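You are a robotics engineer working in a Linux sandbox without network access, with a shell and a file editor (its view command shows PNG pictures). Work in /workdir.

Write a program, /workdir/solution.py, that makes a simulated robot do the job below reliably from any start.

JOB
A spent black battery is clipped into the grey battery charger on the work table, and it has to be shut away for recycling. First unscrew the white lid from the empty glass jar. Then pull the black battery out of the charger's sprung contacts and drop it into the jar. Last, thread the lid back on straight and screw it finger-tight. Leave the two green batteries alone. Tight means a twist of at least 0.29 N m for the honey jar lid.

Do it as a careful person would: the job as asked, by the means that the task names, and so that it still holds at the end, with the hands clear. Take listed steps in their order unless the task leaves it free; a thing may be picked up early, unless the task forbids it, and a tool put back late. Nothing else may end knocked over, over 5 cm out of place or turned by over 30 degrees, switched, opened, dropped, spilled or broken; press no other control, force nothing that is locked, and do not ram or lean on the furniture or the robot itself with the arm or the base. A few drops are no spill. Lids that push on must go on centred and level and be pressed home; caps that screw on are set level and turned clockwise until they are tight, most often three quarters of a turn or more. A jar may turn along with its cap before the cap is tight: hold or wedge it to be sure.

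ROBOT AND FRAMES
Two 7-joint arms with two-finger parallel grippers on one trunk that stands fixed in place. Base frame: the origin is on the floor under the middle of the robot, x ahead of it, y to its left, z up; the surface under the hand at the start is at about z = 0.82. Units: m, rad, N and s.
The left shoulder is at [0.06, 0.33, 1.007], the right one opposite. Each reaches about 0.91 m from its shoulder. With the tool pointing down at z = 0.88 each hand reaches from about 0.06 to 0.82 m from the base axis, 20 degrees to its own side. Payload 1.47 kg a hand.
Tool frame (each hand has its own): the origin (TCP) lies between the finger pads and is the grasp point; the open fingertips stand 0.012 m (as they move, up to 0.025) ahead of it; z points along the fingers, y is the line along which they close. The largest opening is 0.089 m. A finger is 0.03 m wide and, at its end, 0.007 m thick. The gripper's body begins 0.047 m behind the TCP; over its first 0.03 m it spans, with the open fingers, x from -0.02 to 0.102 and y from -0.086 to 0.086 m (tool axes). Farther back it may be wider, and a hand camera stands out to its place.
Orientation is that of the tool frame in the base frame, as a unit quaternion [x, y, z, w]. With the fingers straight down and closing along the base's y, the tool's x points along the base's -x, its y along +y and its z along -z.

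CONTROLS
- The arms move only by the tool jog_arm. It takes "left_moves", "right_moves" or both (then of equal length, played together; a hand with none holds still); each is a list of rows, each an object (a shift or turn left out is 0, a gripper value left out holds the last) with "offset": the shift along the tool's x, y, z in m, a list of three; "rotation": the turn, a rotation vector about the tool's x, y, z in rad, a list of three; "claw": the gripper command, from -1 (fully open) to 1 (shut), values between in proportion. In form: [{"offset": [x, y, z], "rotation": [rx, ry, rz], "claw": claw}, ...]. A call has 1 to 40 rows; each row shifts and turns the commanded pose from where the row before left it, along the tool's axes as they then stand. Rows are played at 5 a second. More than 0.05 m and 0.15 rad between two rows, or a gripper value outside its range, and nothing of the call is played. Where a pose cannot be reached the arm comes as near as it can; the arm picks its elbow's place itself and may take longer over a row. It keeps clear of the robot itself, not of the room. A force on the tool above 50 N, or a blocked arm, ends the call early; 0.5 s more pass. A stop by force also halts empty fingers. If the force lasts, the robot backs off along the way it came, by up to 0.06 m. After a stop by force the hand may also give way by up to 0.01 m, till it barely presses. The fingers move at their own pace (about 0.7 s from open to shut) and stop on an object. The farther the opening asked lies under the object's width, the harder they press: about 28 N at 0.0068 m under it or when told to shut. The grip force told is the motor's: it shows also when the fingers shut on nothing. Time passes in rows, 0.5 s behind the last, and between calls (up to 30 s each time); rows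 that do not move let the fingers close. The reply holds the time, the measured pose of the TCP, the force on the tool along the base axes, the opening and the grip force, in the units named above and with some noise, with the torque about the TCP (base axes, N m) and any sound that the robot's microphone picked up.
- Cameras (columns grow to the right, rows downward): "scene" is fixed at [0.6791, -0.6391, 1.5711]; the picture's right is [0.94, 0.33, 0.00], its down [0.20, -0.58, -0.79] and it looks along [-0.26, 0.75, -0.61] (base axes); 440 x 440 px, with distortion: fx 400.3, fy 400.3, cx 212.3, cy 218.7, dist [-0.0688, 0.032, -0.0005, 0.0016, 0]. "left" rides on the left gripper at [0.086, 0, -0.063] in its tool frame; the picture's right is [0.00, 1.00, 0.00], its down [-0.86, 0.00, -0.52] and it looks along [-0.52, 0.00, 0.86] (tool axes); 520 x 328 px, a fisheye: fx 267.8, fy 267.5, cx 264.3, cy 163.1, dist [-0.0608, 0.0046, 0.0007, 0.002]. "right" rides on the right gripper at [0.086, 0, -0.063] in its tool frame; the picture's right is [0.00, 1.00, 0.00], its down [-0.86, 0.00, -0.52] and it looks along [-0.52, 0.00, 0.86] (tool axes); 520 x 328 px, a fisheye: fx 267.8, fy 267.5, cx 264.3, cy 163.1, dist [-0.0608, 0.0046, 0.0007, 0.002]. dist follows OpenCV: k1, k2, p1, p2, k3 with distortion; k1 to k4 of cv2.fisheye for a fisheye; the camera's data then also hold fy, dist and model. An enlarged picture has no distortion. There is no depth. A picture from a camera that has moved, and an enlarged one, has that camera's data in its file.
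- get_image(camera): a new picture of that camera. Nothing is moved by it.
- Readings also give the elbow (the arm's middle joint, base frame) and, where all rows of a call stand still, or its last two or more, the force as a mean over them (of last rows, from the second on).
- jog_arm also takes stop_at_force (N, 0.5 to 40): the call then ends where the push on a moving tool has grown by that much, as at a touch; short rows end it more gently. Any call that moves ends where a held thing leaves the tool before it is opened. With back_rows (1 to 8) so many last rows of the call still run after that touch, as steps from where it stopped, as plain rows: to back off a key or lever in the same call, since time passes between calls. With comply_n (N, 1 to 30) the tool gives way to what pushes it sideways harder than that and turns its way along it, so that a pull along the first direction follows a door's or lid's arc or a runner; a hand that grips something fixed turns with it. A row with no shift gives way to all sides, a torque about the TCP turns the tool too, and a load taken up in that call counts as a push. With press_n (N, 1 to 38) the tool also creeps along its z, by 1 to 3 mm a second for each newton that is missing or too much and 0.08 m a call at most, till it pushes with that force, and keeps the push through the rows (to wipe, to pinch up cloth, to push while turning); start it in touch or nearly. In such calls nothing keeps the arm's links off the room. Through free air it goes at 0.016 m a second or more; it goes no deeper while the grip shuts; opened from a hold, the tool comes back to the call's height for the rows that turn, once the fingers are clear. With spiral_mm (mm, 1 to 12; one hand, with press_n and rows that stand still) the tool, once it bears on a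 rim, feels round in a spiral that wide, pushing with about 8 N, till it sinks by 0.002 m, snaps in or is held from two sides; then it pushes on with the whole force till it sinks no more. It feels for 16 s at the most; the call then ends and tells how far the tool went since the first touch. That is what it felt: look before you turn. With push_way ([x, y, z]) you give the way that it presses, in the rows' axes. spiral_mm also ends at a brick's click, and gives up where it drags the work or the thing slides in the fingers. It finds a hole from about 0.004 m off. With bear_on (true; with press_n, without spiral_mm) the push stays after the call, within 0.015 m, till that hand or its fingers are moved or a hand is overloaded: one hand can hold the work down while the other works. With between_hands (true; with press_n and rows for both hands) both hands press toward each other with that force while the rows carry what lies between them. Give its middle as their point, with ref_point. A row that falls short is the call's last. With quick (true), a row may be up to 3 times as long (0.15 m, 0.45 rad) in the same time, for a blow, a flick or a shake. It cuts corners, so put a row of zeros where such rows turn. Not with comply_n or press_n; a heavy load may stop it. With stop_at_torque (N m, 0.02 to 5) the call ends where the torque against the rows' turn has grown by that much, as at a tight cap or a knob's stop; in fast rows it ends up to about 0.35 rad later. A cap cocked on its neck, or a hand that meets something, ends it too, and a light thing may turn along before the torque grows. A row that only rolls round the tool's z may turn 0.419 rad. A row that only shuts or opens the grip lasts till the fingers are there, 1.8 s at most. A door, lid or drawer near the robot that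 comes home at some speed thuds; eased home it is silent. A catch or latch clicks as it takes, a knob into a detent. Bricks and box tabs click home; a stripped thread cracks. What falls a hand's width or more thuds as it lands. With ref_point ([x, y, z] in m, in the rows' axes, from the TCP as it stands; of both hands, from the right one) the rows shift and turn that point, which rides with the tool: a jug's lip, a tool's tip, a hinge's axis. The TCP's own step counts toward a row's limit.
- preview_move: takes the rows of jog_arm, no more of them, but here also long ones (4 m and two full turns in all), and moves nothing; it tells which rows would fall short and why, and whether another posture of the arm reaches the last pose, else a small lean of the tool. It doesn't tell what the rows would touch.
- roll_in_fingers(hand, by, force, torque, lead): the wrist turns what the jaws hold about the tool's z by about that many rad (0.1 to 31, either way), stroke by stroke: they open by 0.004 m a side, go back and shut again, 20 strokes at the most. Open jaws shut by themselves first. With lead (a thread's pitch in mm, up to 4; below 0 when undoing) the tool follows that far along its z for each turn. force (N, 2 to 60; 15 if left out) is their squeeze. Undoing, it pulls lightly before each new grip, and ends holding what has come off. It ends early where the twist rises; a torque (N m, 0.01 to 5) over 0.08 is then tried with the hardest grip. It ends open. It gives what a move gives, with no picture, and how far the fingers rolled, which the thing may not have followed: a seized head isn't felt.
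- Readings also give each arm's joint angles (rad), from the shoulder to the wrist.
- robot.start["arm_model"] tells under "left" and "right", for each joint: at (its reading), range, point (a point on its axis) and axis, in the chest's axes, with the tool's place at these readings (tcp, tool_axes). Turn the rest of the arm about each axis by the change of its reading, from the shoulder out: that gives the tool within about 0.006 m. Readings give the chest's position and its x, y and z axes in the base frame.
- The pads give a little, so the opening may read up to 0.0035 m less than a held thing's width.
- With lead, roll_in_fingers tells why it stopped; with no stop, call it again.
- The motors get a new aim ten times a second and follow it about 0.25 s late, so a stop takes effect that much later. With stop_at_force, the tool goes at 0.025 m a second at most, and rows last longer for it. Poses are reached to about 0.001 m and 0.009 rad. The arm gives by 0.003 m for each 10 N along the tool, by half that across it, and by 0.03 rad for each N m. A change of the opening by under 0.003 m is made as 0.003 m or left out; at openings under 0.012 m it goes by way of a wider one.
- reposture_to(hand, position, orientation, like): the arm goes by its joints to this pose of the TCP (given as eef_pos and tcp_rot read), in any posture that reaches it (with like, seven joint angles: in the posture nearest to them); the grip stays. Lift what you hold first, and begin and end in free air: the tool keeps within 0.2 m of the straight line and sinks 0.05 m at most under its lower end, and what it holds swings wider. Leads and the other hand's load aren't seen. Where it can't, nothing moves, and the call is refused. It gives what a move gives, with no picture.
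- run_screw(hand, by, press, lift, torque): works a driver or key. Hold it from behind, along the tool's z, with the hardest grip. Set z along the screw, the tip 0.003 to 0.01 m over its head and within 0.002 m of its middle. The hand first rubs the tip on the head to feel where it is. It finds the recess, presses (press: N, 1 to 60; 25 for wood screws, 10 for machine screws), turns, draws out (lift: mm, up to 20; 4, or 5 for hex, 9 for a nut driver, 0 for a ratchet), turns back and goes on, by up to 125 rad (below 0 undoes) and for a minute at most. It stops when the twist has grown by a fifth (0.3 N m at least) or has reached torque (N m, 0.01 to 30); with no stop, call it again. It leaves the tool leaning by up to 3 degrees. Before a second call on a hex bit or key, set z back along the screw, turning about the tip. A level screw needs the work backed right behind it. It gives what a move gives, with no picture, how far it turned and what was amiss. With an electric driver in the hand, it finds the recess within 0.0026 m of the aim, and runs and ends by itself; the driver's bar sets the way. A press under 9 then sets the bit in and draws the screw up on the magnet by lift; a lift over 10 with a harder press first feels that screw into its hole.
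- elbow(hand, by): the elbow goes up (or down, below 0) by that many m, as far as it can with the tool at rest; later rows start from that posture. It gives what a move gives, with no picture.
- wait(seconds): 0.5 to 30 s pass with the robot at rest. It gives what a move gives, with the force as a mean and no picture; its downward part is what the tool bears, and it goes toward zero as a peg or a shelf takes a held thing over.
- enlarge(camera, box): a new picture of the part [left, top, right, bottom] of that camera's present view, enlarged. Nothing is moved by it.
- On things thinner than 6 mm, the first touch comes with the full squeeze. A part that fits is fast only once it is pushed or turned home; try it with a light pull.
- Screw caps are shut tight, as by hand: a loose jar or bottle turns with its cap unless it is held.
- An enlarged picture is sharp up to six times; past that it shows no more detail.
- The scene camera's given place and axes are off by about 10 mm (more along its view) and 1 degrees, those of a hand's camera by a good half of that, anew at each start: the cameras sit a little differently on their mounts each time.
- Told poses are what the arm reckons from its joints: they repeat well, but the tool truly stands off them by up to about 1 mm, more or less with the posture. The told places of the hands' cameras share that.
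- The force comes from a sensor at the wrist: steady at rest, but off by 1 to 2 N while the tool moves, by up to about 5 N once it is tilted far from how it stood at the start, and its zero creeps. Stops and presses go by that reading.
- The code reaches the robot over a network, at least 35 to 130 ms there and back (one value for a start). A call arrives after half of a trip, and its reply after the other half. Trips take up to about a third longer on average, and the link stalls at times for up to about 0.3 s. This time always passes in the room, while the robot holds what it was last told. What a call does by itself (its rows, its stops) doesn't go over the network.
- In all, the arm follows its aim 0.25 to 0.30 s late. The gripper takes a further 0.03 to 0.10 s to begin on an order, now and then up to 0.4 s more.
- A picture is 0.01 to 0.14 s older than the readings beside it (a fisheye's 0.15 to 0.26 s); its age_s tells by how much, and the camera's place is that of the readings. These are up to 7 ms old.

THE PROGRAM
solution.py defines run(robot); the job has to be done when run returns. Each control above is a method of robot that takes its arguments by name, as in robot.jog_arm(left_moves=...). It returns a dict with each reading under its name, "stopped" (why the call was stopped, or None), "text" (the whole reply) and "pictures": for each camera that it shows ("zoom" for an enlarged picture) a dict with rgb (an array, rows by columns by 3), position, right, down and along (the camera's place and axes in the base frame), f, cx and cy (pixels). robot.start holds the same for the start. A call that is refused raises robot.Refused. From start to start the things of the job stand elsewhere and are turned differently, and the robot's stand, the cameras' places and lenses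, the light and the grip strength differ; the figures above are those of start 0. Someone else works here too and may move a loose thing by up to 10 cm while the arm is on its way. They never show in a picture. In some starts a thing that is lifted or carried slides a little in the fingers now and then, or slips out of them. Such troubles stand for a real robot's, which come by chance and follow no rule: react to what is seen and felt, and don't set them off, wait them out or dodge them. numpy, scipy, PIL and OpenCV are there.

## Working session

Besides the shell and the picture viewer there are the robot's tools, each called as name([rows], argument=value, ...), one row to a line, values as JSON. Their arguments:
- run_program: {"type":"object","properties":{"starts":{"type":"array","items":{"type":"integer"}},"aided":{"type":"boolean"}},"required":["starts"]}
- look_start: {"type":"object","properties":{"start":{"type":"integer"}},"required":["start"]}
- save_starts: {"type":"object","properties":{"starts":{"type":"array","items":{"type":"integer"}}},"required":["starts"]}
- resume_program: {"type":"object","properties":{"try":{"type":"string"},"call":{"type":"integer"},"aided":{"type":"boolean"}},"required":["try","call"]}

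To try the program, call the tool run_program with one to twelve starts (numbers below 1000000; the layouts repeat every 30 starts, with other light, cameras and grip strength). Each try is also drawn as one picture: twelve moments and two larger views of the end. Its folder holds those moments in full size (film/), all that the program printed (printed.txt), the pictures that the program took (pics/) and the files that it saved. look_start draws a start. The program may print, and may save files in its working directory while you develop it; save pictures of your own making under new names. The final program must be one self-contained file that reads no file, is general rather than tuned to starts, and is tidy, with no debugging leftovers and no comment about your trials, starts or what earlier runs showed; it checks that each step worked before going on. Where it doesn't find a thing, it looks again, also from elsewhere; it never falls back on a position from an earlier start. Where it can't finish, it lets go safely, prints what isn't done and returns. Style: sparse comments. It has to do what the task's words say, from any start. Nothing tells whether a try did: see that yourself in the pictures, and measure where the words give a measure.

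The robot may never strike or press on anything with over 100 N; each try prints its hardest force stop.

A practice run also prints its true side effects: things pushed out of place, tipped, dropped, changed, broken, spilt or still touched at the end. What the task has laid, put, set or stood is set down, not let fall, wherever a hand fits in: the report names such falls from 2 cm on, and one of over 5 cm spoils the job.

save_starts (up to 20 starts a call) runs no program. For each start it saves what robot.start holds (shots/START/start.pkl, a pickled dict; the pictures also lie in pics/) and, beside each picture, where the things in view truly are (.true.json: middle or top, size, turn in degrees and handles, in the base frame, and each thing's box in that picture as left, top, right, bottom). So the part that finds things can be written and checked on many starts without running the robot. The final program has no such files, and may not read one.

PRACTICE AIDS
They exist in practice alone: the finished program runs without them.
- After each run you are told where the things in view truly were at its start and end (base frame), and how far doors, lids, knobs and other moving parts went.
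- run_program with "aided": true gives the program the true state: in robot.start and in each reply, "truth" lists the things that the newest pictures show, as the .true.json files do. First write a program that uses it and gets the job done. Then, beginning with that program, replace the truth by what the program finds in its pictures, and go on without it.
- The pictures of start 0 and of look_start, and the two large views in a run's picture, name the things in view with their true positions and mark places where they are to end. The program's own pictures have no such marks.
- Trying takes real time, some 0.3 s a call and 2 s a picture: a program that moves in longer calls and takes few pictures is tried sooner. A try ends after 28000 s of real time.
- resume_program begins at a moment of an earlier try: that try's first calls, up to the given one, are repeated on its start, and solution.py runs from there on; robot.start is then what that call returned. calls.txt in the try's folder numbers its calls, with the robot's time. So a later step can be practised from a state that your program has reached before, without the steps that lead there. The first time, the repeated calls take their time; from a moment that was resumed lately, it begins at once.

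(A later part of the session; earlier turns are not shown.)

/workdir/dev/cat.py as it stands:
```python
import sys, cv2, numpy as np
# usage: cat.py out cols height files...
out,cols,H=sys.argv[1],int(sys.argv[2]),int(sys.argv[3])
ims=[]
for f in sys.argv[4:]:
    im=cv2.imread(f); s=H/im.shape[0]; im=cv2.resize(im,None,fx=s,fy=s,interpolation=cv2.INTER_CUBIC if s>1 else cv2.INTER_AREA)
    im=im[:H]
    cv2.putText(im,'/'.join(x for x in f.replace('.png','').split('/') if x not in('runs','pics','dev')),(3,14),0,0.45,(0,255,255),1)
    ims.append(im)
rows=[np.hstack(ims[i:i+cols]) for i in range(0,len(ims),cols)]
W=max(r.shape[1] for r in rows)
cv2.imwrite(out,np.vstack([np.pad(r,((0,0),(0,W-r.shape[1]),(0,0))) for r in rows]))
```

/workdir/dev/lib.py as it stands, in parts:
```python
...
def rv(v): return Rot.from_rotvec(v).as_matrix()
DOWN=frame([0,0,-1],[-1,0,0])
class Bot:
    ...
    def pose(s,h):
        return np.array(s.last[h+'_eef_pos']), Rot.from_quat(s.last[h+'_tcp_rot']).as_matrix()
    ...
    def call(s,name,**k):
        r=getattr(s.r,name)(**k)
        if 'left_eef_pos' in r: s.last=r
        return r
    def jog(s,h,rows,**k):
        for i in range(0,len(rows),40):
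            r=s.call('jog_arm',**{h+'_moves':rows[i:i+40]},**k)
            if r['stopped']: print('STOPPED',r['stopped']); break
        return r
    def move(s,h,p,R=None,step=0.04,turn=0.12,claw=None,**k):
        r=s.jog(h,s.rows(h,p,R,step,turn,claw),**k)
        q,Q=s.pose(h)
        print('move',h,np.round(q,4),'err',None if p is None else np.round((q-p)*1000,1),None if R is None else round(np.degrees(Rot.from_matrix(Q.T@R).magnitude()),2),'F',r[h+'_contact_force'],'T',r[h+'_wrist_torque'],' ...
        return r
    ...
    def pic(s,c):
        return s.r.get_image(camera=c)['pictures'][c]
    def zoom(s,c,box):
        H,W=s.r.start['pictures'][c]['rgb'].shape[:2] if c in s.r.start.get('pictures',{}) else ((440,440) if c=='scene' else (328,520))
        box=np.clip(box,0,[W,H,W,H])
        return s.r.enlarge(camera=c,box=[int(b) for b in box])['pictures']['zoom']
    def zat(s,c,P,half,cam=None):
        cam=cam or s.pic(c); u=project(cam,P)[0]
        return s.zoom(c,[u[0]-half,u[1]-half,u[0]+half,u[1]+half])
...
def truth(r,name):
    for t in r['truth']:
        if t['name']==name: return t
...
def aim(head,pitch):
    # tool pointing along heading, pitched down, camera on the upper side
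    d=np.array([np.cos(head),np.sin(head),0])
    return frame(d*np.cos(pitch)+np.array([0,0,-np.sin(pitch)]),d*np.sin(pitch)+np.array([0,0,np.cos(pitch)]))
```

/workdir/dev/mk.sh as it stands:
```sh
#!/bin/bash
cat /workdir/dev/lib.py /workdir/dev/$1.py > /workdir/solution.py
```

run_program(starts=[0], aided=true)

```text
start 0: the program ran to its end; ended at 91 s after 84 calls; force stops 0; side effects: preserve is still touched; picture: runs/006_start0/film.png
truly, at the start (base frame, m): honey jar middle [0.378, -0.088, 0.874], turned 74.0 degrees; alkaline battery middle [0.765, 0.08, 0.853], turned 90.0 degrees; honey jar lid middle [0.378, -0.088, 0.924], turned 74.0 degrees; rechargeable battery middle [0.529, 0.05, 0.827], turned -91.0 degrees; expired library card middle [0.55, 0.16, 0.82], turned -100.0 degrees; rechargeable battery middle [0.574, 0.05, 0.827], turned -98.0 degrees; test bay sprung contact middle [0.635, -0.036, 0.851], slid to -0.0 (shut 0.0, open 0.005); expired pool card middle [0.66, 0.16, 0.82], turned -82.0 degrees
truly, at the end (base frame, m): honey jar middle [0.379, -0.088, 0.874], turned 75.0 degrees; alkaline battery middle [0.765, 0.08, 0.853], turned 90.0 degrees; honey jar lid middle [0.348, -0.228, 0.827], turned 0.0 degrees; rechargeable battery middle [0.529, 0.05, 0.827], turned -91.0 degrees; rechargeable battery middle [0.574, 0.05, 0.827], turned -98.0 degrees; test bay sprung contact middle [0.635, -0.036, 0.851], slid to -0.0 (shut 0.0, open 0.005); coloured pencil middle [0.633, -0.17, 0.824], turned 179.0 degrees; coloured pencil middle [0.633, -0.21, 0.824], turned 179.0 degrees; battery tester middle [0.67, -0.06, 0.838], turned -90.0 degrees; battery tester test button middle [0.675, -0.06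, 0.847], slid to -0.0 (shut 0.0, open 0.003); expired library card middle [0.55, 0.16, 0.82], turned -100.0 degrees; coloured pencil middle [0.633, -0.25, 0.824], turned 178.0 degrees; mobile phone middle [0.63, -0.35, 0.824], turned -100.0 degrees; expired pool card middle [0.66, 0.16, 0.82], turned -82.0 degrees; coin middle [0.572, -0.47, 0.821], turned -173.0 degrees; front charging bay sprung contact middle [0.785, 0.105, 0.853], slid to -0.0 (shut 0.0, open 0.005)
truly, parts that move: test bay sprung contact slides from 0 (shut) to 5 (open) mm: -0 at the start, -0 to -0 on the way, -0 at the end; card shredder power switch slides from 0 (shut) to 12 (open) mm: 0 at the start, 0 to 0 on the way, 0 at the end; battery tester test button slides from 0 (shut) to 3 (open) mm: -0 at the start, -0 to -0 on the way, -0 at the end; front charging bay sprung contact slides from 0 (shut) to 5 (open) mm: -0 at the start, -0 to -0 on the way, -0 at the end
0.0589 26.9 F [2.0, -0.8, 1.8] T [-0.12, -0.04, 0.02]
4 (None, [0.3787, -0.0884, 0.9432], [0.9, -0.4, 0.0], [-0.06, -0.05, 0.0], 0.0589) {'name': 'honey jar lid', 'centre': [0.378, -0.088, 0.927], 'size': [0.06, 0.059, 0.015], 'yaw': 31.0, 'tilt': 0, 'foot_top_z': [0.92, 0.935]} [-0.087, -0.269, 0.695, 2.327, 0.199, 1.031, 1.686]
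  pull (None, [0.3784, -0.0882, 0.9452], [0.1, -0.1, 0.2], [-0.03, -0.09, 0.0], 0.0589) [0.64, -0.18, -0.02] [-0.9, 0.8, 0.1] [0.378, -0.088, 0.929] [0.379, -0.088, 0.874]
  lift (None, [0.378, -0.0881, 0.9651], [-0.3, 0.3, 0.0], [-0.05, -0.05, 0.0], 0.0589) {'name': 'honey jar lid', 'centre': [0.378, -0.088, 0.949], 'size': [0.06, 0.059, 0.015], 'yaw': 31.0, 'tilt': 0, 'foot_top_z': [0.941, 0.957]} {'name': 'honey jar', 'centre': [0.379, -0.088, 0.874], 'size': [0.07, 0.07, 0.108], 'yaw': 75.0, 'tilt': 0, 'foot_top_z': [0.82, 0.928]}
move right [ 0.3483 -0.2285  0.9651] err [ 0.3 -0.5  0.1] 0.29 F [-1.0, 0.4, 0.2] T [-0.08, -0.14, -0.01] q [-0.192, -0.637, 0.454, 2.553, 0.288, 1.194, 1.813]
move right [ 0.3478 -0.2272  0.8551] err [-0.2  0.8  0.1] 0.45 F [-0.5, 0.4, 0.1] T [-0.06, -0.08, 0.01] q [-0.199, -0.442, 0.571, 2.758, 0.33, 0.798, 1.831]
STOPPED stopped in row 8 (right hand): the force on the tool changed by as much as was asked; the commanded pose now lies on the row's line, as far along as the tool got
down ("stopped in row 8 (right hand): the force on the tool changed by as much as was asked; the commanded pose now lies on the row's line, as far along as the tool got", [0.3486, -0.228, 0.8436], [-0.6, 0.6, 0.9], [-0.08, -0.11, 0.0], 0.0589) time: 83.3
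left_eef_pos: [0.3788, -0.0808, 0.8827]
left_tcp_rot: [-0.499, 0.595, -0.406, -0.483]
left_contact_force: [0.3, 0.5, -0.1]
left_wrist_torque: [-0.03, 0.04, -0.02]
left_finger_gap: 0.069
lef
claw right -0.8 0.08 0.0 F [-0.4, 0.5, 0.3] T [-0.08, -0.05, 0.0]
move right [ 0.3469 -0.2276  0.9207] err [-1.1  0.4  0.7] 0.56 F [0.1, 0.1, 0.2] T [-0.03, 0.01, -0.01] q [-0.185, -0.6, 0.503, 2.658, 0.311, 1.042, 1.829]
move right [ 0.3485 -0.2288  0.9991] err [ 0.5 -0.8 -0.9] 0.24 F [-0.3, 0.1, -0.3] T [-0.03, -0.05, 0.01] q [-0.197, -0.66, 0.428, 2.473, 0.271, 1.292, 1.815]
move right [ 0.3788 -0.0885  1.0005] err [ 0.8 -0.5  0.5] 0.34 F [-0.4, 0.5, 0.5] T [-0.09, -0.05, 0.0] q [-0.206, -0.363, 0.752, 2.203, 0.264, 1.218, 2.173]
move right [ 0.388  -0.0283  1.08  ] err [-0.4  0.6  0. ] 0.22 F [-0.2, 0.0, 0.1] T [0.0, -0.03, 0.0] q [-0.225, -0.185, 0.878, 1.84, 0.147, 1.422, 2.365]
```

```bash
cd /workdir; sed -e "s/'name': 'honey jar lid', //; s/'size': \[[^]]*\], //" runs/006_start0/printed.txt | cut -c1-250 | head -42; cat > dev/dump.py <<'E'
import sys,pickle,cv2
o=pickle.load(open(sys.argv[1],'rb'))
for k,v in o.items():
    n=k if isinstance(k,str) else '_'.join(map(str,k))
    cv2.imwrite(f'dev/p_{n}.png',v[0]['rgb'][:,:,::-1]); print(n,{a:b for a,b in v[0].items() if a in('f','cx','cy')},v[0]['rgb'].shape)
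E
python3 dev/dump.py runs/006_start0/e4.pkl; cd dev; python3 cat.py v.png 3 480 p_left_-1.png p_left_-0.35.png p_left_0.3.png p_right_-1.png p_right_-0.35.png p_right_0.3.png; python3 cat.py v2.png 3 480 p_lid.png p_held.png p_table.png p_open.png p_open2.png p_heldL.png p_openL.png
```

```text
move left [0.3594 0.3004 1.0995] err [-0.6  0.4 -0.5] 0.26 F [-0.1, 0.0, -0.2] T [0.01, -0.02, 0.0] q [0.471, -0.618, -0.255, 2.19, -0.143, 1.555, -1.307]
move right [ 0.3598 -0.3006  1.0998] err [-0.2 -0.6 -0.2] 0.16 F [0.0, 0.0, 0.0] T [0.0, -0.01, 0.0] q [0.998, -0.759, -0.564, 2.168, -0.375, 1.644, -2.602]
move left [0.3398 0.3004 0.9299] err [-0.2  0.4 -0.1] 0.18 F [-0.3, -0.2, 0.1] T [0.03, -0.04, 0.01] q [0.429, -0.663, -0.3, 2.704, -0.206, 1.091, -1.285]
move right [ 0.3404 -0.3998  0.9295] err [ 0.4  0.2 -0.5] 0.16 F [0.1, 0.1, 0.0] T [-0.01, 0.02, 0.0] q [-0.297, -0.606, 0.051, 2.691, 0.033, 1.056, 1.297]
move right [ 0.3398 -0.3996  1.0507] err [-0.2  0.4  0.7] None F [-0.2, 0.0, -0.1] T [0.0, -0.03, 0.0] q [-0.284, -0.661, 0.03, 2.379, 0.017, 1.422, 1.306]
move left [0.3397 0.2995 1.0505] err [-0.3 -0.5  0.5] None F [0.1, 0.0, -0.2] T [-0.01, 0.01, 0.0] q [0.468, -0.712, -0.251, 2.388, -0.166, 1.454, -1.278]
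move right [ 0.3789 -0.0871  1.0502] err [0.9 0.9 0.2] 0.24 F [0.0, 0.0, 0.2] T [-0.01, 0.0, 0.01] q [-0.19, -0.367, 0.71, 2.07, 0.239, 1.361, 2.18]
move left [0.4003 0.0303 0.9496] err [ 1.5  0.1 -0.4] 0.53 F [-0.4, -0.4, -0.1] T [0.0, 0.0, 0.04] q [1.271, 0.195, -1.108, 2.423, 1.539, 1.539, -2.508]
move left [ 0.3904 -0.0179  0.8895] err [ 0.2  1.2 -0.5] 0.43 F [0.3, 0.5, -0.3] T [-0.05, 0.03, -0.02] q [1.246, 0.445, -0.955, 2.407, 1.791, 1.63, -2.627]
move left [ 0.3791 -0.0814  0.8825] err [-0.3 -1.3  0.5] 0.08 F [-0.5, -0.3, 0.4] T [0.06, -0.01, 0.07] q [1.332, 0.483, -0.869, 2.351, 1.939, 1.541, -2.587]
claw left 1 0.069 27.9 F [0.1, 0.0, 0.1] T [-0.01, 0.02, 0.03]
move right [ 0.3778 -0.0879  0.9797] err [-0.2  0.1 -0.3] 0.25 F [-0.1, 0.3, -0.3] T [-0.01, -0.01, 0.01] q [-0.182, -0.339, 0.752, 2.25, 0.253, 1.157, 2.187]
move right [ 0.3783 -0.0881  0.9801] err [ 0.3 -0.1  0.1] 0.4 F [0.0, 0.3, 0.0] T [-0.06, 0.0, 0.0] q [-0.182, -0.34, 0.749, 2.25, 0.257, 1.155, 2.183]
move right [ 0.3783 -0.088   0.9802] err [0.3 0.  0.2] 0.22 F [0.0, 0.2, 0.1] T [-0.03, -0.01, 0.01] q [-0.182, -0.339, 0.754, 2.248, 0.248, 1.157, 2.183]
move right [ 0.3778 -0.0879  0.9395] err [-0.2  0.1  0.5] 0.18 F [-0.1, 0.2, -0.1] T [-0.04, -0.02, 0.01] q [-0.281, -0.325, 0.876, 2.332, 0.284, 1.037, 2.719]
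move right [ 0.3779 -0.0879  0.9385] err [-0.1  0.1 -0.5] 0.14 F [-0.3, 0.4, 0.0] T [-0.07, -0.02, 0.01] q [-0.284, -0.316, 0.878, 2.33, 0.279, 1.038, 2.719]
claw right 1 0.0585 28.0 F [3.0, -1.2, 1.6] T [-0.15, -0.02, 0.01]
0 (None, [0.3792, -0.0886, 0.9405], [3.1, -1.7, 1.0], [-0.21, -0.23, -0.05], 0.0585) {'centre': [0.379, -0.088, 0.925], 'yaw': 138.0, 'tilt': 0, 'foot_top_z': [0.917, 0.932]} [-0.099, -0.267, 0.707, 2.33, 0.197, 1.025, 1.684]
  pull (None, [0.3787, -0.0888, 0.9405], [3.1, -1.5, -2.2], [-0.15, -0.25, -0.05], 0.0585) [3.29, -1.48, -2.39] [-3.2, 1.8, 0.8] [0.378, -0.088, 0.925] [0.378, -0.088, 0.874]
claw right -0.6 0.0718 0.1 F [0.0, 0.3, 0.1] T [-0.04, 0.0, 0.0]
claw right 1 0.0597 27.7 F [0.8, -2.3, 0.3] T [-0.03, -0.11, -0.06]
1 (None, [0.3789, -0.0891, 0.9408], [3.0, -2.0, 0.1], [-0.03, -0.03, -0.04], 0.0597) {'centre': [0.378, -0.088, 0.926], 'yaw': -159.0, 'tilt': 0, 'foot_top_z': [0.918, 0.933]} [-0.079, -0.267, 0.689, 2.334, 0.192, 1.023, 1.688]
  pull (None, [0.379, -0.0893, 0.9412], [2.6, -2.0, -2.4], [-0.05, -0.08, -0.04], 0.0597) [2.55, -2.02, -2.44] [-2.9, 2.3, 1.2] [0.378, -0.088, 0.926] [0.378, -0.088, 0.875]
claw right -0.6 0.0718 0.0 F [-0.4, 0.0, -0.1] T [0.0, -0.06, 0.0]
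claw right 1 0.0585 27.9 F [2.2, -1.3, 1.2] T [-0.09, 0.01, -0.05]
2 (None, [0.379, -0.0887, 0.9422], [3.1, -1.7, 0.7], [-0.01, -0.13, -0.06], 0.0585) {'centre': [0.379, -0.088, 0.926], 'yaw': -96.0, 'tilt': 0, 'foot_top_z': [0.919, 0.934]} [-0.093, -0.269, 0.7, 2.327, 0.197, 1.03, 1.682]
  pull (None, [0.3786, -0.0889, 0.9423], [2.8, -1.6, -2.0], [-0.04, -0.16, -0.06], 0.0585) [2.7, -1.56, -2.06] [-3.0, 2.1, 0.3] [0.378, -0.088, 0.926] [0.378, -0.088, 0.874]
claw right -0.6 0.0718 0.1 F [-0.3, 0.3, -0.1] T [-0.04, -0.04, 0.0]
claw right 1 0.0593 27.3 F [-0.1, -2.4, 2.5] T [-0.08, -0.03, -0.04]
3 (None, [0.379, -0.089, 0.9435], [2.2, -1.7, 0.9], [-0.04, 0.01, -0.06], 0.0593) {'centre': [0.378, -0.088, 0.927], 'yaw': -32.0, 'tilt': 0, 'foot_top_z': [0.919, 0.935]} [-0.072, -0.267, 0.681, 2.327, 0.19, 1.031, 1.686]
  pull (None, [0.3787, -0.0893, 0.9435], [2.4, -1.5, -2.1], [-0.06, -0.1, -0.06], 0.0593) [2.57, -1.46, -2.11] [-2.8, 1.6, 0.4] [0.378, -0.088, 0.927] [0.378, -0.088, 0.874]
claw right -0.6 0.0718 0.0 F [-0.3, 0.4, 0.2] T [-0.06, -0.04, 0.0]
claw right 1 0.0589 26.9 F [2.0, -0.8, 1.8] T [-0.12, -0.04, 0.02]
4 (None, [0.3787, -0.0884, 0.9432], [0.9, -0.4, 0.0], [-0.06, -0.05, 0.0], 0.0589) {'centre': [0.378, -0.088, 0.927], 'yaw': 31.0, 'tilt': 0, 'foot_top_z': [0.92, 0.935]} [-0.087, -0.269, 0.695, 2.327, 0.199, 1.031, 1.686]
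  pull (None, [0.3784, -0.0882, 0.9452], [0.1, -0.1, 0.2], [-0.03, -0.09, 0.0], 0.0589) [0.64, -0.18, -0.02] [-0.9, 0.8, 0.1] [0.378, -0.088, 0.929] [0.379, -0.088, 0.874]
  lift (None, [0.378, -0.0881, 0.9651], [-0.3, 0.3, 0.0], [-0.05, -0.05, 0.0], 0.0589) {'centre': [0.378, -0.088, 0.949], 'yaw': 31.0, 'tilt': 0, 'foot_top_z': [0.941, 0.957]} {'name': 'honey jar', 'centre': [0.379, -0.088, 0.874], 'size': [0.07, 0.0
move right [ 0.3483 -0.2285  0.9651] err [ 0.3 -0.5  0.1] 0.29 F [-1.0, 0.4, 0.2] T [-0.08, -0.14, -0.01] q [-0.192, -0.637, 0.454, 2.553, 0.288, 1.194, 1.813]
move right [ 0.3478 -0.2272  0.8551] err [-0.2  0.8  0.1] 0.45 F [-0.5, 0.4, 0.1] T [-0.06, -0.08, 0.01] q [-0.199, -0.442, 0.571, 2.758, 0.33, 0.798, 1.831]
STOPPED stopped in row 8 (right hand): the force on the tool changed by as much as was asked; the commanded pose now lies on the row's line, as far along as the tool got
down ("stopped in row 8 (right hand): the force on the tool changed by as much as was asked; the commanded pose now lies on the row's line, as far along as the tool got", [0.3486, -0.228, 0.8436], [-0.6, 0.6, 0.9], [-0.08, -0.11, 0.0], 0.0589) time: 
left_eef_pos: [0.3788, -0.0808, 0.8827]
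left_tcp_rot: [-0.499, 0.595, -0.406, -0.483]
left_-1 {'f': 224.7, 'cx': 270.3, 'cy': 174.2} (520, 520, 3)
right_-1 {'f': 224.7, 'cx': 270.3, 'cy': 174.2} (520, 520, 3)
left_-0.35 {'f': 224.7, 'cx': 270.3, 'cy': 174.2} (520, 520, 3)
right_-0.35 {'f': 224.7, 'cx': 270.3, 'cy': 174.2} (520, 520, 3)
left_0.3 {'f': 224.7, 'cx': 270.3, 'cy': 174.2} (520, 520, 3)
right_0.3 {'f': 224.7, 'cx': 270.3, 'cy': 174.2} (520, 520, 3)
lid {'f': 524.0, 'cx': 266.2, 'cy': 198.4} (520, 520, 3)
held {'f': 376.7, 'cx': 258.1, 'cy': 187.8} (520, 520, 3)
heldL {'f': 267.8, 'cx': 264.3, 'cy': 163.1} (328, 520, 3)
table {'f': 695.7, 'cx': 270.2, 'cy': 285.4} (520, 520, 3)
open {'f': 696.1, 'cx': 263.9, 'cy': 285.5} (520, 520, 3)
open2 {'f': 812.8, 'cx': 273.0, 'cy': 633.6} (520, 520, 3)
openL {'f': 267.8, 'cx': 264.3, 'cy': 163.1} (328, 520, 3)
```

View /workdir/dev/v.png

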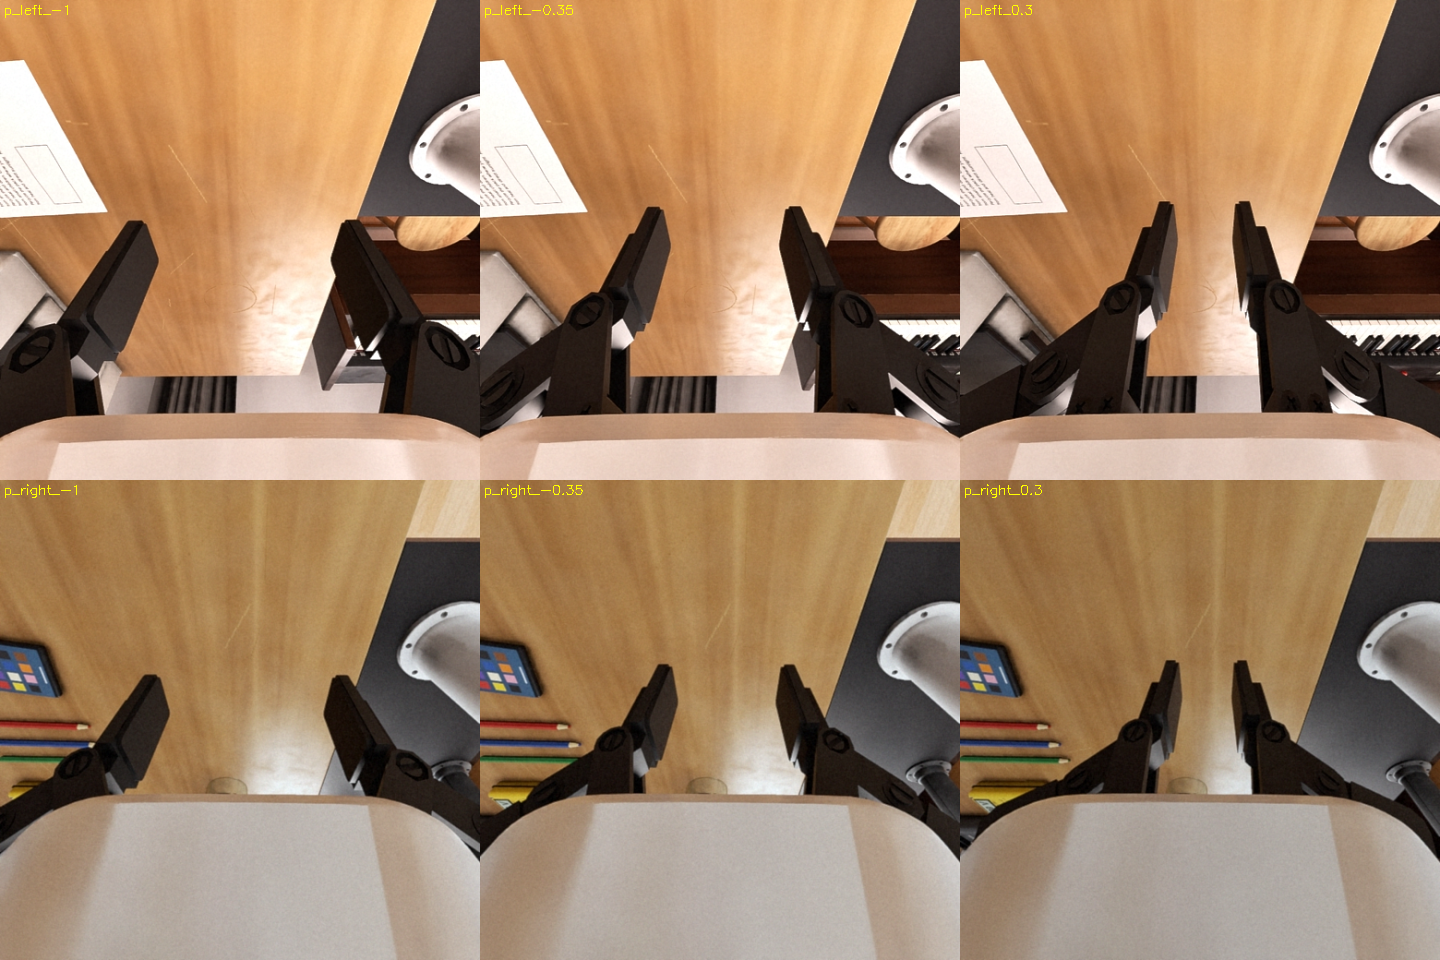

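View /workdir/dev/v2.png

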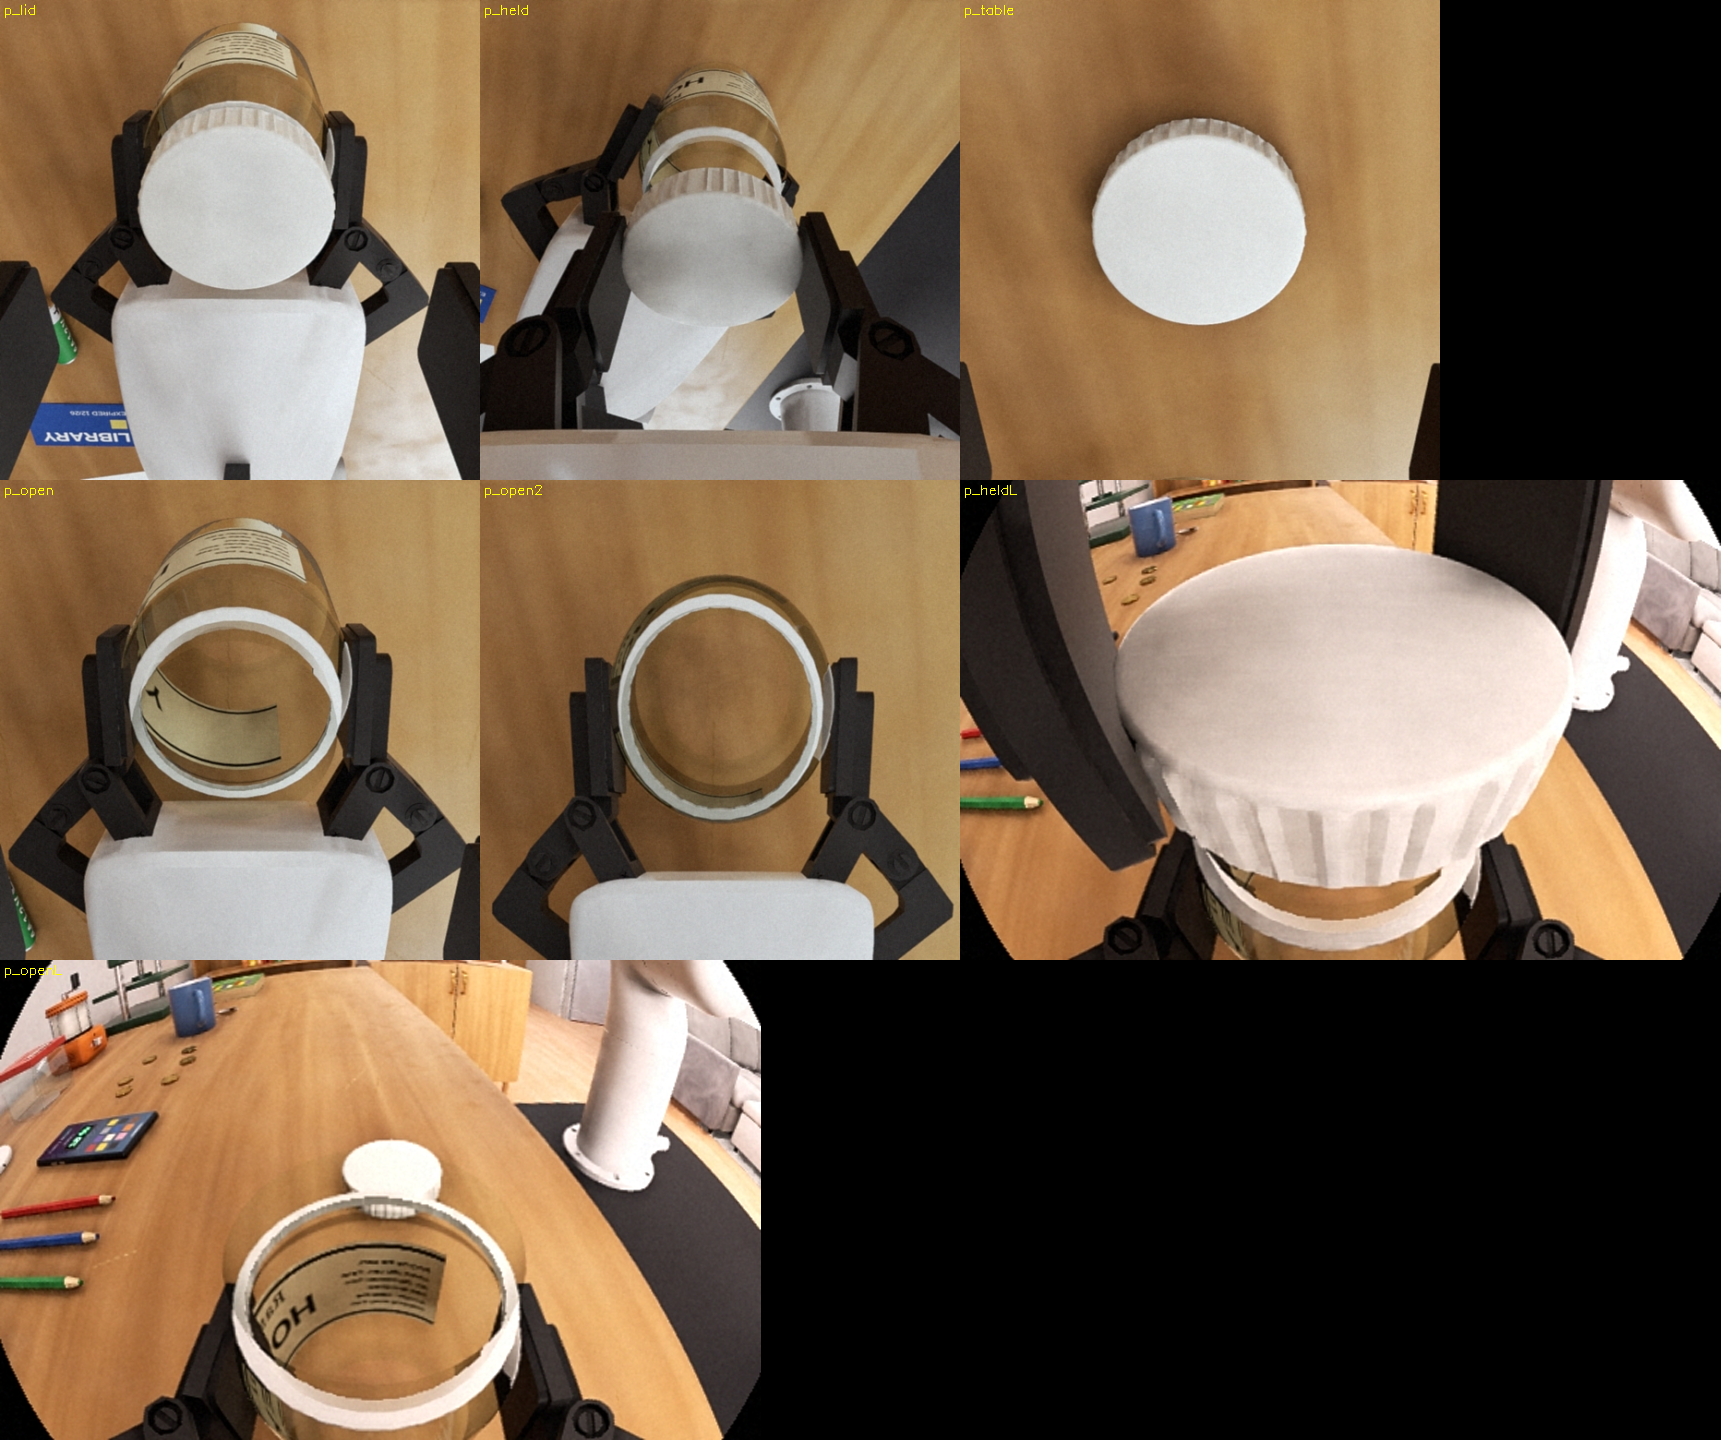

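```bash
cd /workdir; cat > dev/e5.py <<'E'
def run(robot):
    b=Bot(robot); out={}
    jar=np.array(truth(robot.start,'honey jar')['centre'][:2]+[0.0])
    bat=np.array(truth(robot.start,'alkaline battery')['centre'])
    Z=np.array([0,0,1.0]); RD=aim(-np.pi/2,np.pi/2); RC=aim(-np.pi/2,np.radians(50))
    def keep(k,h,c): out[k]=(c,b.pose(h),b.last[h+'_finger_gap'])
    b.move('left',[0.38,0.3,1.15],None)
    b.move('right',[0.38,-0.33,1.15],DOWN)
    b.move('left',[0.38,0.25,1.05],RD)
    b.jog('right',[{'rotation':[0,0,np.radians(270)/12]}]*12)
    b.move('left',[0.38,0.22,1.0],RC)
    b.move('right',[0.38,-0.42,1.0],RC)
    for c,box in ((-1,[100,150,428,328]),(-0.35,[150,150,378,300]),(0.45,[200,150,328,290])):
        r=b.call('jog_arm',left_moves=[{'claw':c}],right_moves=[{'claw':c}])
        r=b.call('wait',seconds=0.5)
        for h in ('left','right'):
            keep((h,c),h,b.zoom(h,box))
            keep((h,c,'raw'),h,b.pic(h))
    b.call('jog_arm',left_moves=[{'claw':-1}],right_moves=[{'claw':-1}])
    R=rv([0,-0.45,0])@RD
    b.move('left',[0.66,0.08,1.05],R)
    c=b.pic('left'); keep('survey','left',c)
    for k,off in (('b1',-R[:,2]*0.12),('b2',-R[:,2]*0.06),('b3',-R[:,2]*0.09+[0,0.07,0]),('b4',[-0.09,0.04,0.05])):
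        b.move('left',bat+off,R); b.call('wait',seconds=0.5)
        c=b.pic('left'); keep(k,'left',b.zat('left',bat,75,c))
    b.move('right',[0.38,-0.36,1.08],RD)
    for k,off,a in (('l1',[0,0,1.06],0),('l2',[0,0,0.99],0),('l3',[0,0,0.99],-1.3)):
        b.move('right',jar+off,RD@rv([0,0,a])); b.call('wait',seconds=0.5)
        c=b.pic('right'); keep(k,'right',b.zat('right',jar+Z*0.925,90,c))
        out[k]+=(truth(b.call('wait',seconds=0.5),'honey jar lid'),)
    out['bat']=bat; out['jar']=jar
    pickle.dump(out,open('e5.pkl','wb'))
E
dev/mk.sh e5
```

```text
(no output)
```

run_program(starts=[0,1,2,3,4,5,8,18], aided=true)

```text
start 0: the program ran to its end; ended at 50 s after 59 calls; force stops 0; side effects: none; picture: runs/007_start0/film.png
truly, at the start (base frame, m): honey jar middle [0.378, -0.088, 0.874], turned 74.0 degrees; alkaline battery middle [0.765, 0.08, 0.853], turned 90.0 degrees; honey jar lid middle [0.378, -0.088, 0.924], turned 74.0 degrees; rechargeable battery middle [0.529, 0.05, 0.827], turned -91.0 degrees; expired library card middle [0.55, 0.16, 0.82], turned -100.0 degrees; rechargeable battery middle [0.574, 0.05, 0.827], turned -98.0 degrees; test bay sprung contact middle [0.635, -0.036, 0.851], slid to -0.0 (shut 0.0, open 0.005); expired pool card middle [0.66, 0.16, 0.82], turned -82.0 degrees
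truly, at the end (base frame, m): honey jar middle [0.378, -0.088, 0.874], turned 74.0 degrees; alkaline battery middle [0.765, 0.08, 0.853], turned 90.0 degrees; honey jar lid middle [0.378, -0.088, 0.924], turned 74.0 degrees; expired pool card middle [0.66, 0.16, 0.82], turned -82.0 degrees; front charging bay sprung contact middle [0.785, 0.105, 0.853], slid to -0.0 (shut 0.0, open 0.005); rechargeable battery middle [0.574, 0.05, 0.827], turned -98.0 degrees; expired library card middle [0.55, 0.16, 0.82], turned -100.0 degrees; battery charger middle [0.82, 0.08, 0.839], turned -90.0 degrees; test bay sprung contact middle [0.635, -0.036, 0.851], slid to -0.0 (shut 0.0, open 0.005); back charging bay sprung contact middle [0.84, 0.105, 0.853], slid to -0.0 (shut 0.0, open 0.005); rechargeable battery middle [0.529, 0.05, 0.827], turned -91.0 degrees; battery tester test button middle [0.675, -0.06, 0.847], slid to -0.0 (shut 0.0, open 0.003); battery tester middle [0.67, -0.06, 0.838], turned -90.0 degrees; permit form middle [0.6, 0.31, 0.82], its own corners [[0.49, 0.377, 0.82], [0.5, 0.229, 0.82], [0.71, 0.244, 0.82], [0.699, 0.391, 0.82]], 100% lying open; shredder bin middle [0.832, 0.3, 0.869], slid to 0.0 (shut 0.0, open 0.1); card shredder middle [0.84, 0.3, 0.912], turned -90.0 degrees
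truly, parts that move: test bay sprung contact slides from 0 (shut) to 5 (open) mm: -0 at the start, -0 to -0 on the way, -0 at the end; card shredder power switch slides from 0 (shut) to 12 (open) mm: 0 at the start, 0 to 0 on the way, 0 at the end; battery tester test button slides from 0 (shut) to 3 (open) mm: -0 at the start, -0 to -0 on the way, -0 at the end; front charging bay sprung contact slides from 0 (shut) to 5 (open) mm: -0 at the start, -0 to -0 on the way, -0 at the end; back charging bay sprung contact slides from 0 (shut) to 5 (open) mm: -0 at the start, -0 to -0 on the way, -0 at the end; shredder bin slides from 0 (shut) to 100 (open) mm: 0 at the start, 0 to 0 on the way, 0 at the end
move left [0.3803 0.2989 1.1502] err [ 0.3 -1.1  0.2] None F [0.1, -0.1, 0.0] T [0.03, 0.01, 0.0] q [0.803, -0.565, -0.461, 1.958, -0.244, 1.696, -2.772]
move right [ 0.3795 -0.3309  1.1496] err [-0.5 -0.9 -0.4] 0.16 F [-0.3, 0.3, 0.0] T [-0.05, -0.06, 0.0] q [1.012, -0.679, -0.616, 1.951, -0.375, 1.759, -2.705]
move left [0.38   0.2507 1.0498] err [ 0.   0.7 -0.2] 0.49 F [-0.1, 0.1, -0.2] T [-0.01, -0.03, 0.0] q [0.449, -0.522, -0.157, 2.281, -0.086, 1.374, -1.244]
move left [0.38   0.2199 1.0006] err [ 0.  -0.1  0.6] 0.29 F [-0.1, 0.3, 0.1] T [-0.01, -0.01, 0.01] q [0.592, -0.609, -0.592, 2.552, 0.421, 1.094, -1.681]
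move right [ 0.3799 -0.4203  1.0009] err [-0.1 -0.3  0.9] 0.31 F [-0.3, 0.4, 0.2] T [-0.02, -0.04, 0.03] q [-0.227, -0.511, 0.342, 2.52, -0.571, 1.225, 1.869]
move left [0.6602 0.0796 1.0481] err [ 0.2 -0.4 -1.9] 0.32 F [-0.2, 0.0, 0.2] T [0.0, -0.01, 0.0] q [0.705, 0.298, -0.3, 1.595, -0.131, 0.855, -1.073]
move left [0.7127 0.0805 0.9607] err [-0.1  0.5 -0.4] 0.43 F [-0.3, 0.0, -0.2] T [0.0, -0.08, 0.01] q [0.654, 0.529, -0.312, 1.525, -0.038, 0.691, -1.126]
move left [0.7392 0.08   0.9074] err [0.3 0.  0.4] 0.34 F [-0.2, 0.2, -0.4] T [-0.02, -0.05, -0.01] q [0.592, 0.672, -0.272, 1.445, -0.003, 0.628, -1.159]
move left [0.7257 0.1503 0.9337] err [-0.2  0.3 -0.3] 0.22 F [-0.4, -0.1, -0.1] T [0.02, -0.05, 0.01] q [0.513, 0.51, -0.267, 1.632, -0.003, 0.583, -1.26]
move left [0.6752 0.1203 0.9034] err [0.2 0.3 0.4] 0.26 F [-0.1, 0.0, 0.1] T [0.01, -0.01, 0.0] q [0.63, 0.431, -0.302, 1.848, -0.089, 0.457, -1.119]
move right [ 0.3803 -0.3598  1.0804] err [0.3 0.2 0.4] 0.44 F [0.1, 0.1, -0.1] T [-0.03, 0.01, 0.0] q [-0.122, -0.531, 0.023, 2.206, 0.009, 1.464, 1.475]
move right [ 0.3781 -0.0895  1.0591] err [ 0.1 -1.5 -0.9] 0.14 F [-0.1, 0.4, -0.2] T [-0.06, -0.02, 0.01] q [0.03, -0.321, 0.525, 2.054, 0.166, 1.372, 2.072]
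move right [ 0.3778 -0.0875  0.9904] err [-0.2  0.5  0.4] 0.62 F [-0.3, 0.4, 0.0] T [-0.07, -0.06, 0.01] q [0.037, -0.295, 0.56, 2.227, 0.161, 1.171, 2.08]
move right [ 0.3779 -0.0876  0.9901] err [-0.1  0.4  0.1] 0.11 F [-0.3, 0.6, 0.1] T [-0.1, -0.05, 0.0] q [0.215, -0.272, 0.398, 2.234, 0.115, 1.161, 0.824]

start 1: the program ran to its end; ended at 52 s after 59 calls; force stops 0; side effects: none; picture: runs/007_start1/film.png
truly, at the start (base frame, m): honey jar middle [0.32, -0.257, 0.874], turned -173.0 degrees; alkaline battery middle [0.715, 0.03, 0.853], turned 90.0 degrees; honey jar lid middle [0.32, -0.257, 0.924], turned -173.0 degrees; rechargeable battery middle [0.479, 0.0, 0.827], turned -91.0 degrees; rechargeable battery middle [0.524, 0.0, 0.827], turned -98.0 degrees; test bay sprung contact middle [0.585, -0.086, 0.851], slid to -0.0 (shut 0.0, open 0.005); expired library card middle [0.5, 0.11, 0.82], turned -100.0 degrees; battery tester test button middle [0.625, -0.11, 0.847], slid to -0.0 (shut 0.0, open 0.003); battery tester middle [0.62, -0.11, 0.838], turned -90.0 degrees; expired pool card middle [0.61, 0.11, 0.82], turned -82.0 degrees; coloured pencil middle [0.583, -0.22, 0.824], turned 179.0 degrees; mobile phone middle [0.58, -0.4, 0.824], turned -100.0 degrees; coloured pencil middle [0.583, -0.26, 0.824], turned 179.0 degrees; coin middle [0.522, -0.52, 0.821], turned -173.0 degrees; coloured pencil middle [0.583, -0.3, 0.824], turned 178.0 degrees; permit form middle [0.55, 0.26, 0.82], its own corners [[0.44, 0.326, 0.82], [0.45, 0.179, 0.82], [0.66, 0.194, 0.82], [0.65, 0.341, 0.82]], 100% lying open
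truly, at the end (base frame, m): honey jar middle [0.32, -0.257, 0.874], turned -173.0 degrees; alkaline battery middle [0.715, 0.03, 0.853], turned 90.0 degrees; honey jar lid middle [0.32, -0.257, 0.924], turned -173.0 degrees; expired pool card middle [0.61, 0.11, 0.82], turned -82.0 degrees; front charging bay sprung contact middle [0.735, 0.054, 0.853], slid to -0.0 (shut 0.0, open 0.005); rechargeable battery middle [0.524, 0.0, 0.827], turned -98.0 degrees; expired library card middle [0.5, 0.11, 0.82], turned -100.0 degrees; battery charger middle [0.77, 0.03, 0.839], turned -90.0 degrees; test bay sprung contact middle [0.585, -0.086, 0.851], slid to -0.0 (shut 0.0, open 0.005); back charging bay sprung contact middle [0.79, 0.054, 0.853], slid to -0.0 (shut 0.0, open 0.005); rechargeable battery middle [0.479, 0.0, 0.827], turned -91.0 degrees; battery tester test button middle [0.625, -0.11, 0.847], slid to -0.0 (shut 0.0, open 0.003); battery tester middle [0.62, -0.11, 0.838], turned -90.0 degrees; permit form middle [0.55, 0.26, 0.82], its own corners [[0.44, 0.326, 0.82], [0.45, 0.179, 0.82], [0.66, 0.194, 0.82], [0.65, 0.341, 0.82]], 100% lying open; shredder bin middle [0.782, 0.25, 0.869], slid to 0.0 (shut 0.0, open 0.1); card shredder middle [0.79, 0.25, 0.912], turned -90.0 degrees
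truly, parts that move: test bay sprung contact slides from 0 (shut) to 5 (open) mm: -0 at the start, -0 to -0 on the way, -0 at the end; battery tester test button slides from 0 (shut) to 3 (open) mm: -0 at the start, -0 to -0 on the way, -0 at the end; card shredder power switch slides from 0 (shut) to 12 (open) mm: 0 at the start, 0 to 0 on the way, 0 at the end; front charging bay sprung contact slides from 0 (shut) to 5 (open) mm: -0 at the start, -0 to -0 on the way, -0 at the end; back charging bay sprung contact slides from 0 (shut) to 5 (open) mm: -0 at the start, -0 to -0 on the way, -0 at the end; shredder bin slides from 0 (shut) to 100 (open) mm: 0 at the start, 0 to 0 on the way, 0 at the end
move left [0.3798 0.3001 1.1501] err [-0.2  0.1  0.1] None F [0.1, -0.4, -0.6] T [0.06, 0.02, 0.01] q [0.518, -0.511, -0.288, 1.967, -0.136, 1.669, -2.892]
move right [ 0.3804 -0.33    1.1501] err [0.4 0.  0.1] 0.16 F [0.5, 0.2, 0.2] T [-0.04, 0.06, -0.01] q [-1.047, -0.689, 0.63, 1.946, 0.391, 1.766, 2.688]
move left [0.3798 0.2499 1.0495] err [-0.2 -0.1 -0.5] 0.23 F [0.0, -0.6, 0.1] T [0.1, 0.0, 0.0] q [0.215, -0.511, 0.024, 2.281, 0.01, 1.37, -1.335]
move left [0.3799 0.2202 0.9999] err [-0.1  0.2 -0.1] 0.24 F [0.1, 0.1, -0.3] T [-0.04, -0.01, 0.01] q [0.33, -0.529, -0.372, 2.538, 0.564, 1.168, -1.813]
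move right [ 0.3793 -0.4204  1.0006] err [-0.7 -0.4  0.6] 0.2 F [-1.1, 0.5, 0.5] T [-0.01, -0.12, 0.11] q [-1.456, -1.672, 1.077, 2.492, 0.782, 1.4, 0.672]
move left [0.6604 0.0801 1.051 ] err [0.4 0.1 1. ] 0.26 F [0.1, 0.0, 0.1] T [0.0, -0.01, 0.01] q [0.464, 0.283, -0.021, 1.59, -0.236, 0.869, -1.011]
move left [0.6619 0.0301 0.9602] err [-0.9  0.1 -0.9] 0.16 F [0.6, -0.6, 0.5] T [0.06, 0.1, 0.04] q [0.529, 0.429, -0.021, 1.635, -0.319, 0.702, -0.855]
move left [0.6894 0.03   0.9077] err [ 0.5 -0.   0.7] 0.42 F [-0.1, -0.1, -0.1] T [0.0, -0.02, 0.01] q [0.515, 0.572, -0.033, 1.569, -0.339, 0.627, -0.838]
move left [0.675  0.0994 0.9342] err [-0.9 -0.6  0.2] 0.23 F [0.1, 0.2, -0.3] T [-0.03, 0.0, -0.02] q [0.403, 0.396, -0.012, 1.77, -0.297, 0.574, -0.958]
move left [0.6246 0.07   0.9025] err [-0.4  0.  -0.5] 0.12 F [0.1, -0.5, 0.0] T [0.05, 0.01, 0.03] q [0.499, 0.34, -0.037, 1.939, -0.398, 0.489, -0.787]
move right [ 0.3808 -0.3595  1.0793] err [ 0.8  0.5 -0.7] 0.23 F [0.5, -0.1, 0.2] T [0.0, 0.06, -0.01] q [-1.604, -1.117, 0.794, 2.133, 0.735, 1.874, 0.654]
move right [ 0.3192 -0.2569  1.0606] err [-0.8  0.1  0.6] 0.28 F [0.2, 0.3, 0.1] T [-0.05, 0.02, 0.0] q [-1.34, -1.395, 0.681, 2.281, 0.773, 2.053, 0.801]
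move right [ 0.3199 -0.2572  0.99  ] err [-0.1 -0.2  0. ] 0.48 F [0.0, 0.0, 0.1] T [-0.02, 0.0, -0.01] q [-1.279, -1.524, 0.798, 2.477, 0.895, 1.979, 0.787]
move right [ 0.32   -0.257   0.9898] err [ 0.   0.  -0.2] 0.43 F [0.0, 0.2, 0.0] T [-0.02, 0.01, 0.0] q [-1.011, -1.255, 0.798, 2.51, 0.757, 1.721, -0.302]

start 2: the program ran to its end; ended at 49 s after 59 calls; force stops 0; side effects: none; picture: runs/007_start2/film.png
truly, at the start (base frame, m): honey jar middle [0.258, -0.11, 0.874], turned 122.0 degrees; alkaline battery middle [0.715, 0.08, 0.853], turned 90.0 degrees; honey jar lid middle [0.258, -0.11, 0.924], turned 122.0 degrees; coloured pencil middle [0.583, -0.21, 0.824], turned 179.0 degrees; coloured pencil middle [0.583, -0.25, 0.824], turned 178.0 degrees; coloured pencil middle [0.583, -0.17, 0.824], turned 179.0 degrees; rechargeable battery middle [0.479, 0.05, 0.827], turned -91.0 degrees; expired library card middle [0.5, 0.16, 0.82], turned -100.0 degrees; mobile phone middle [0.58, -0.35, 0.824], turned -100.0 degrees; rechargeable battery middle [0.524, 0.05, 0.827], turned -98.0 degrees
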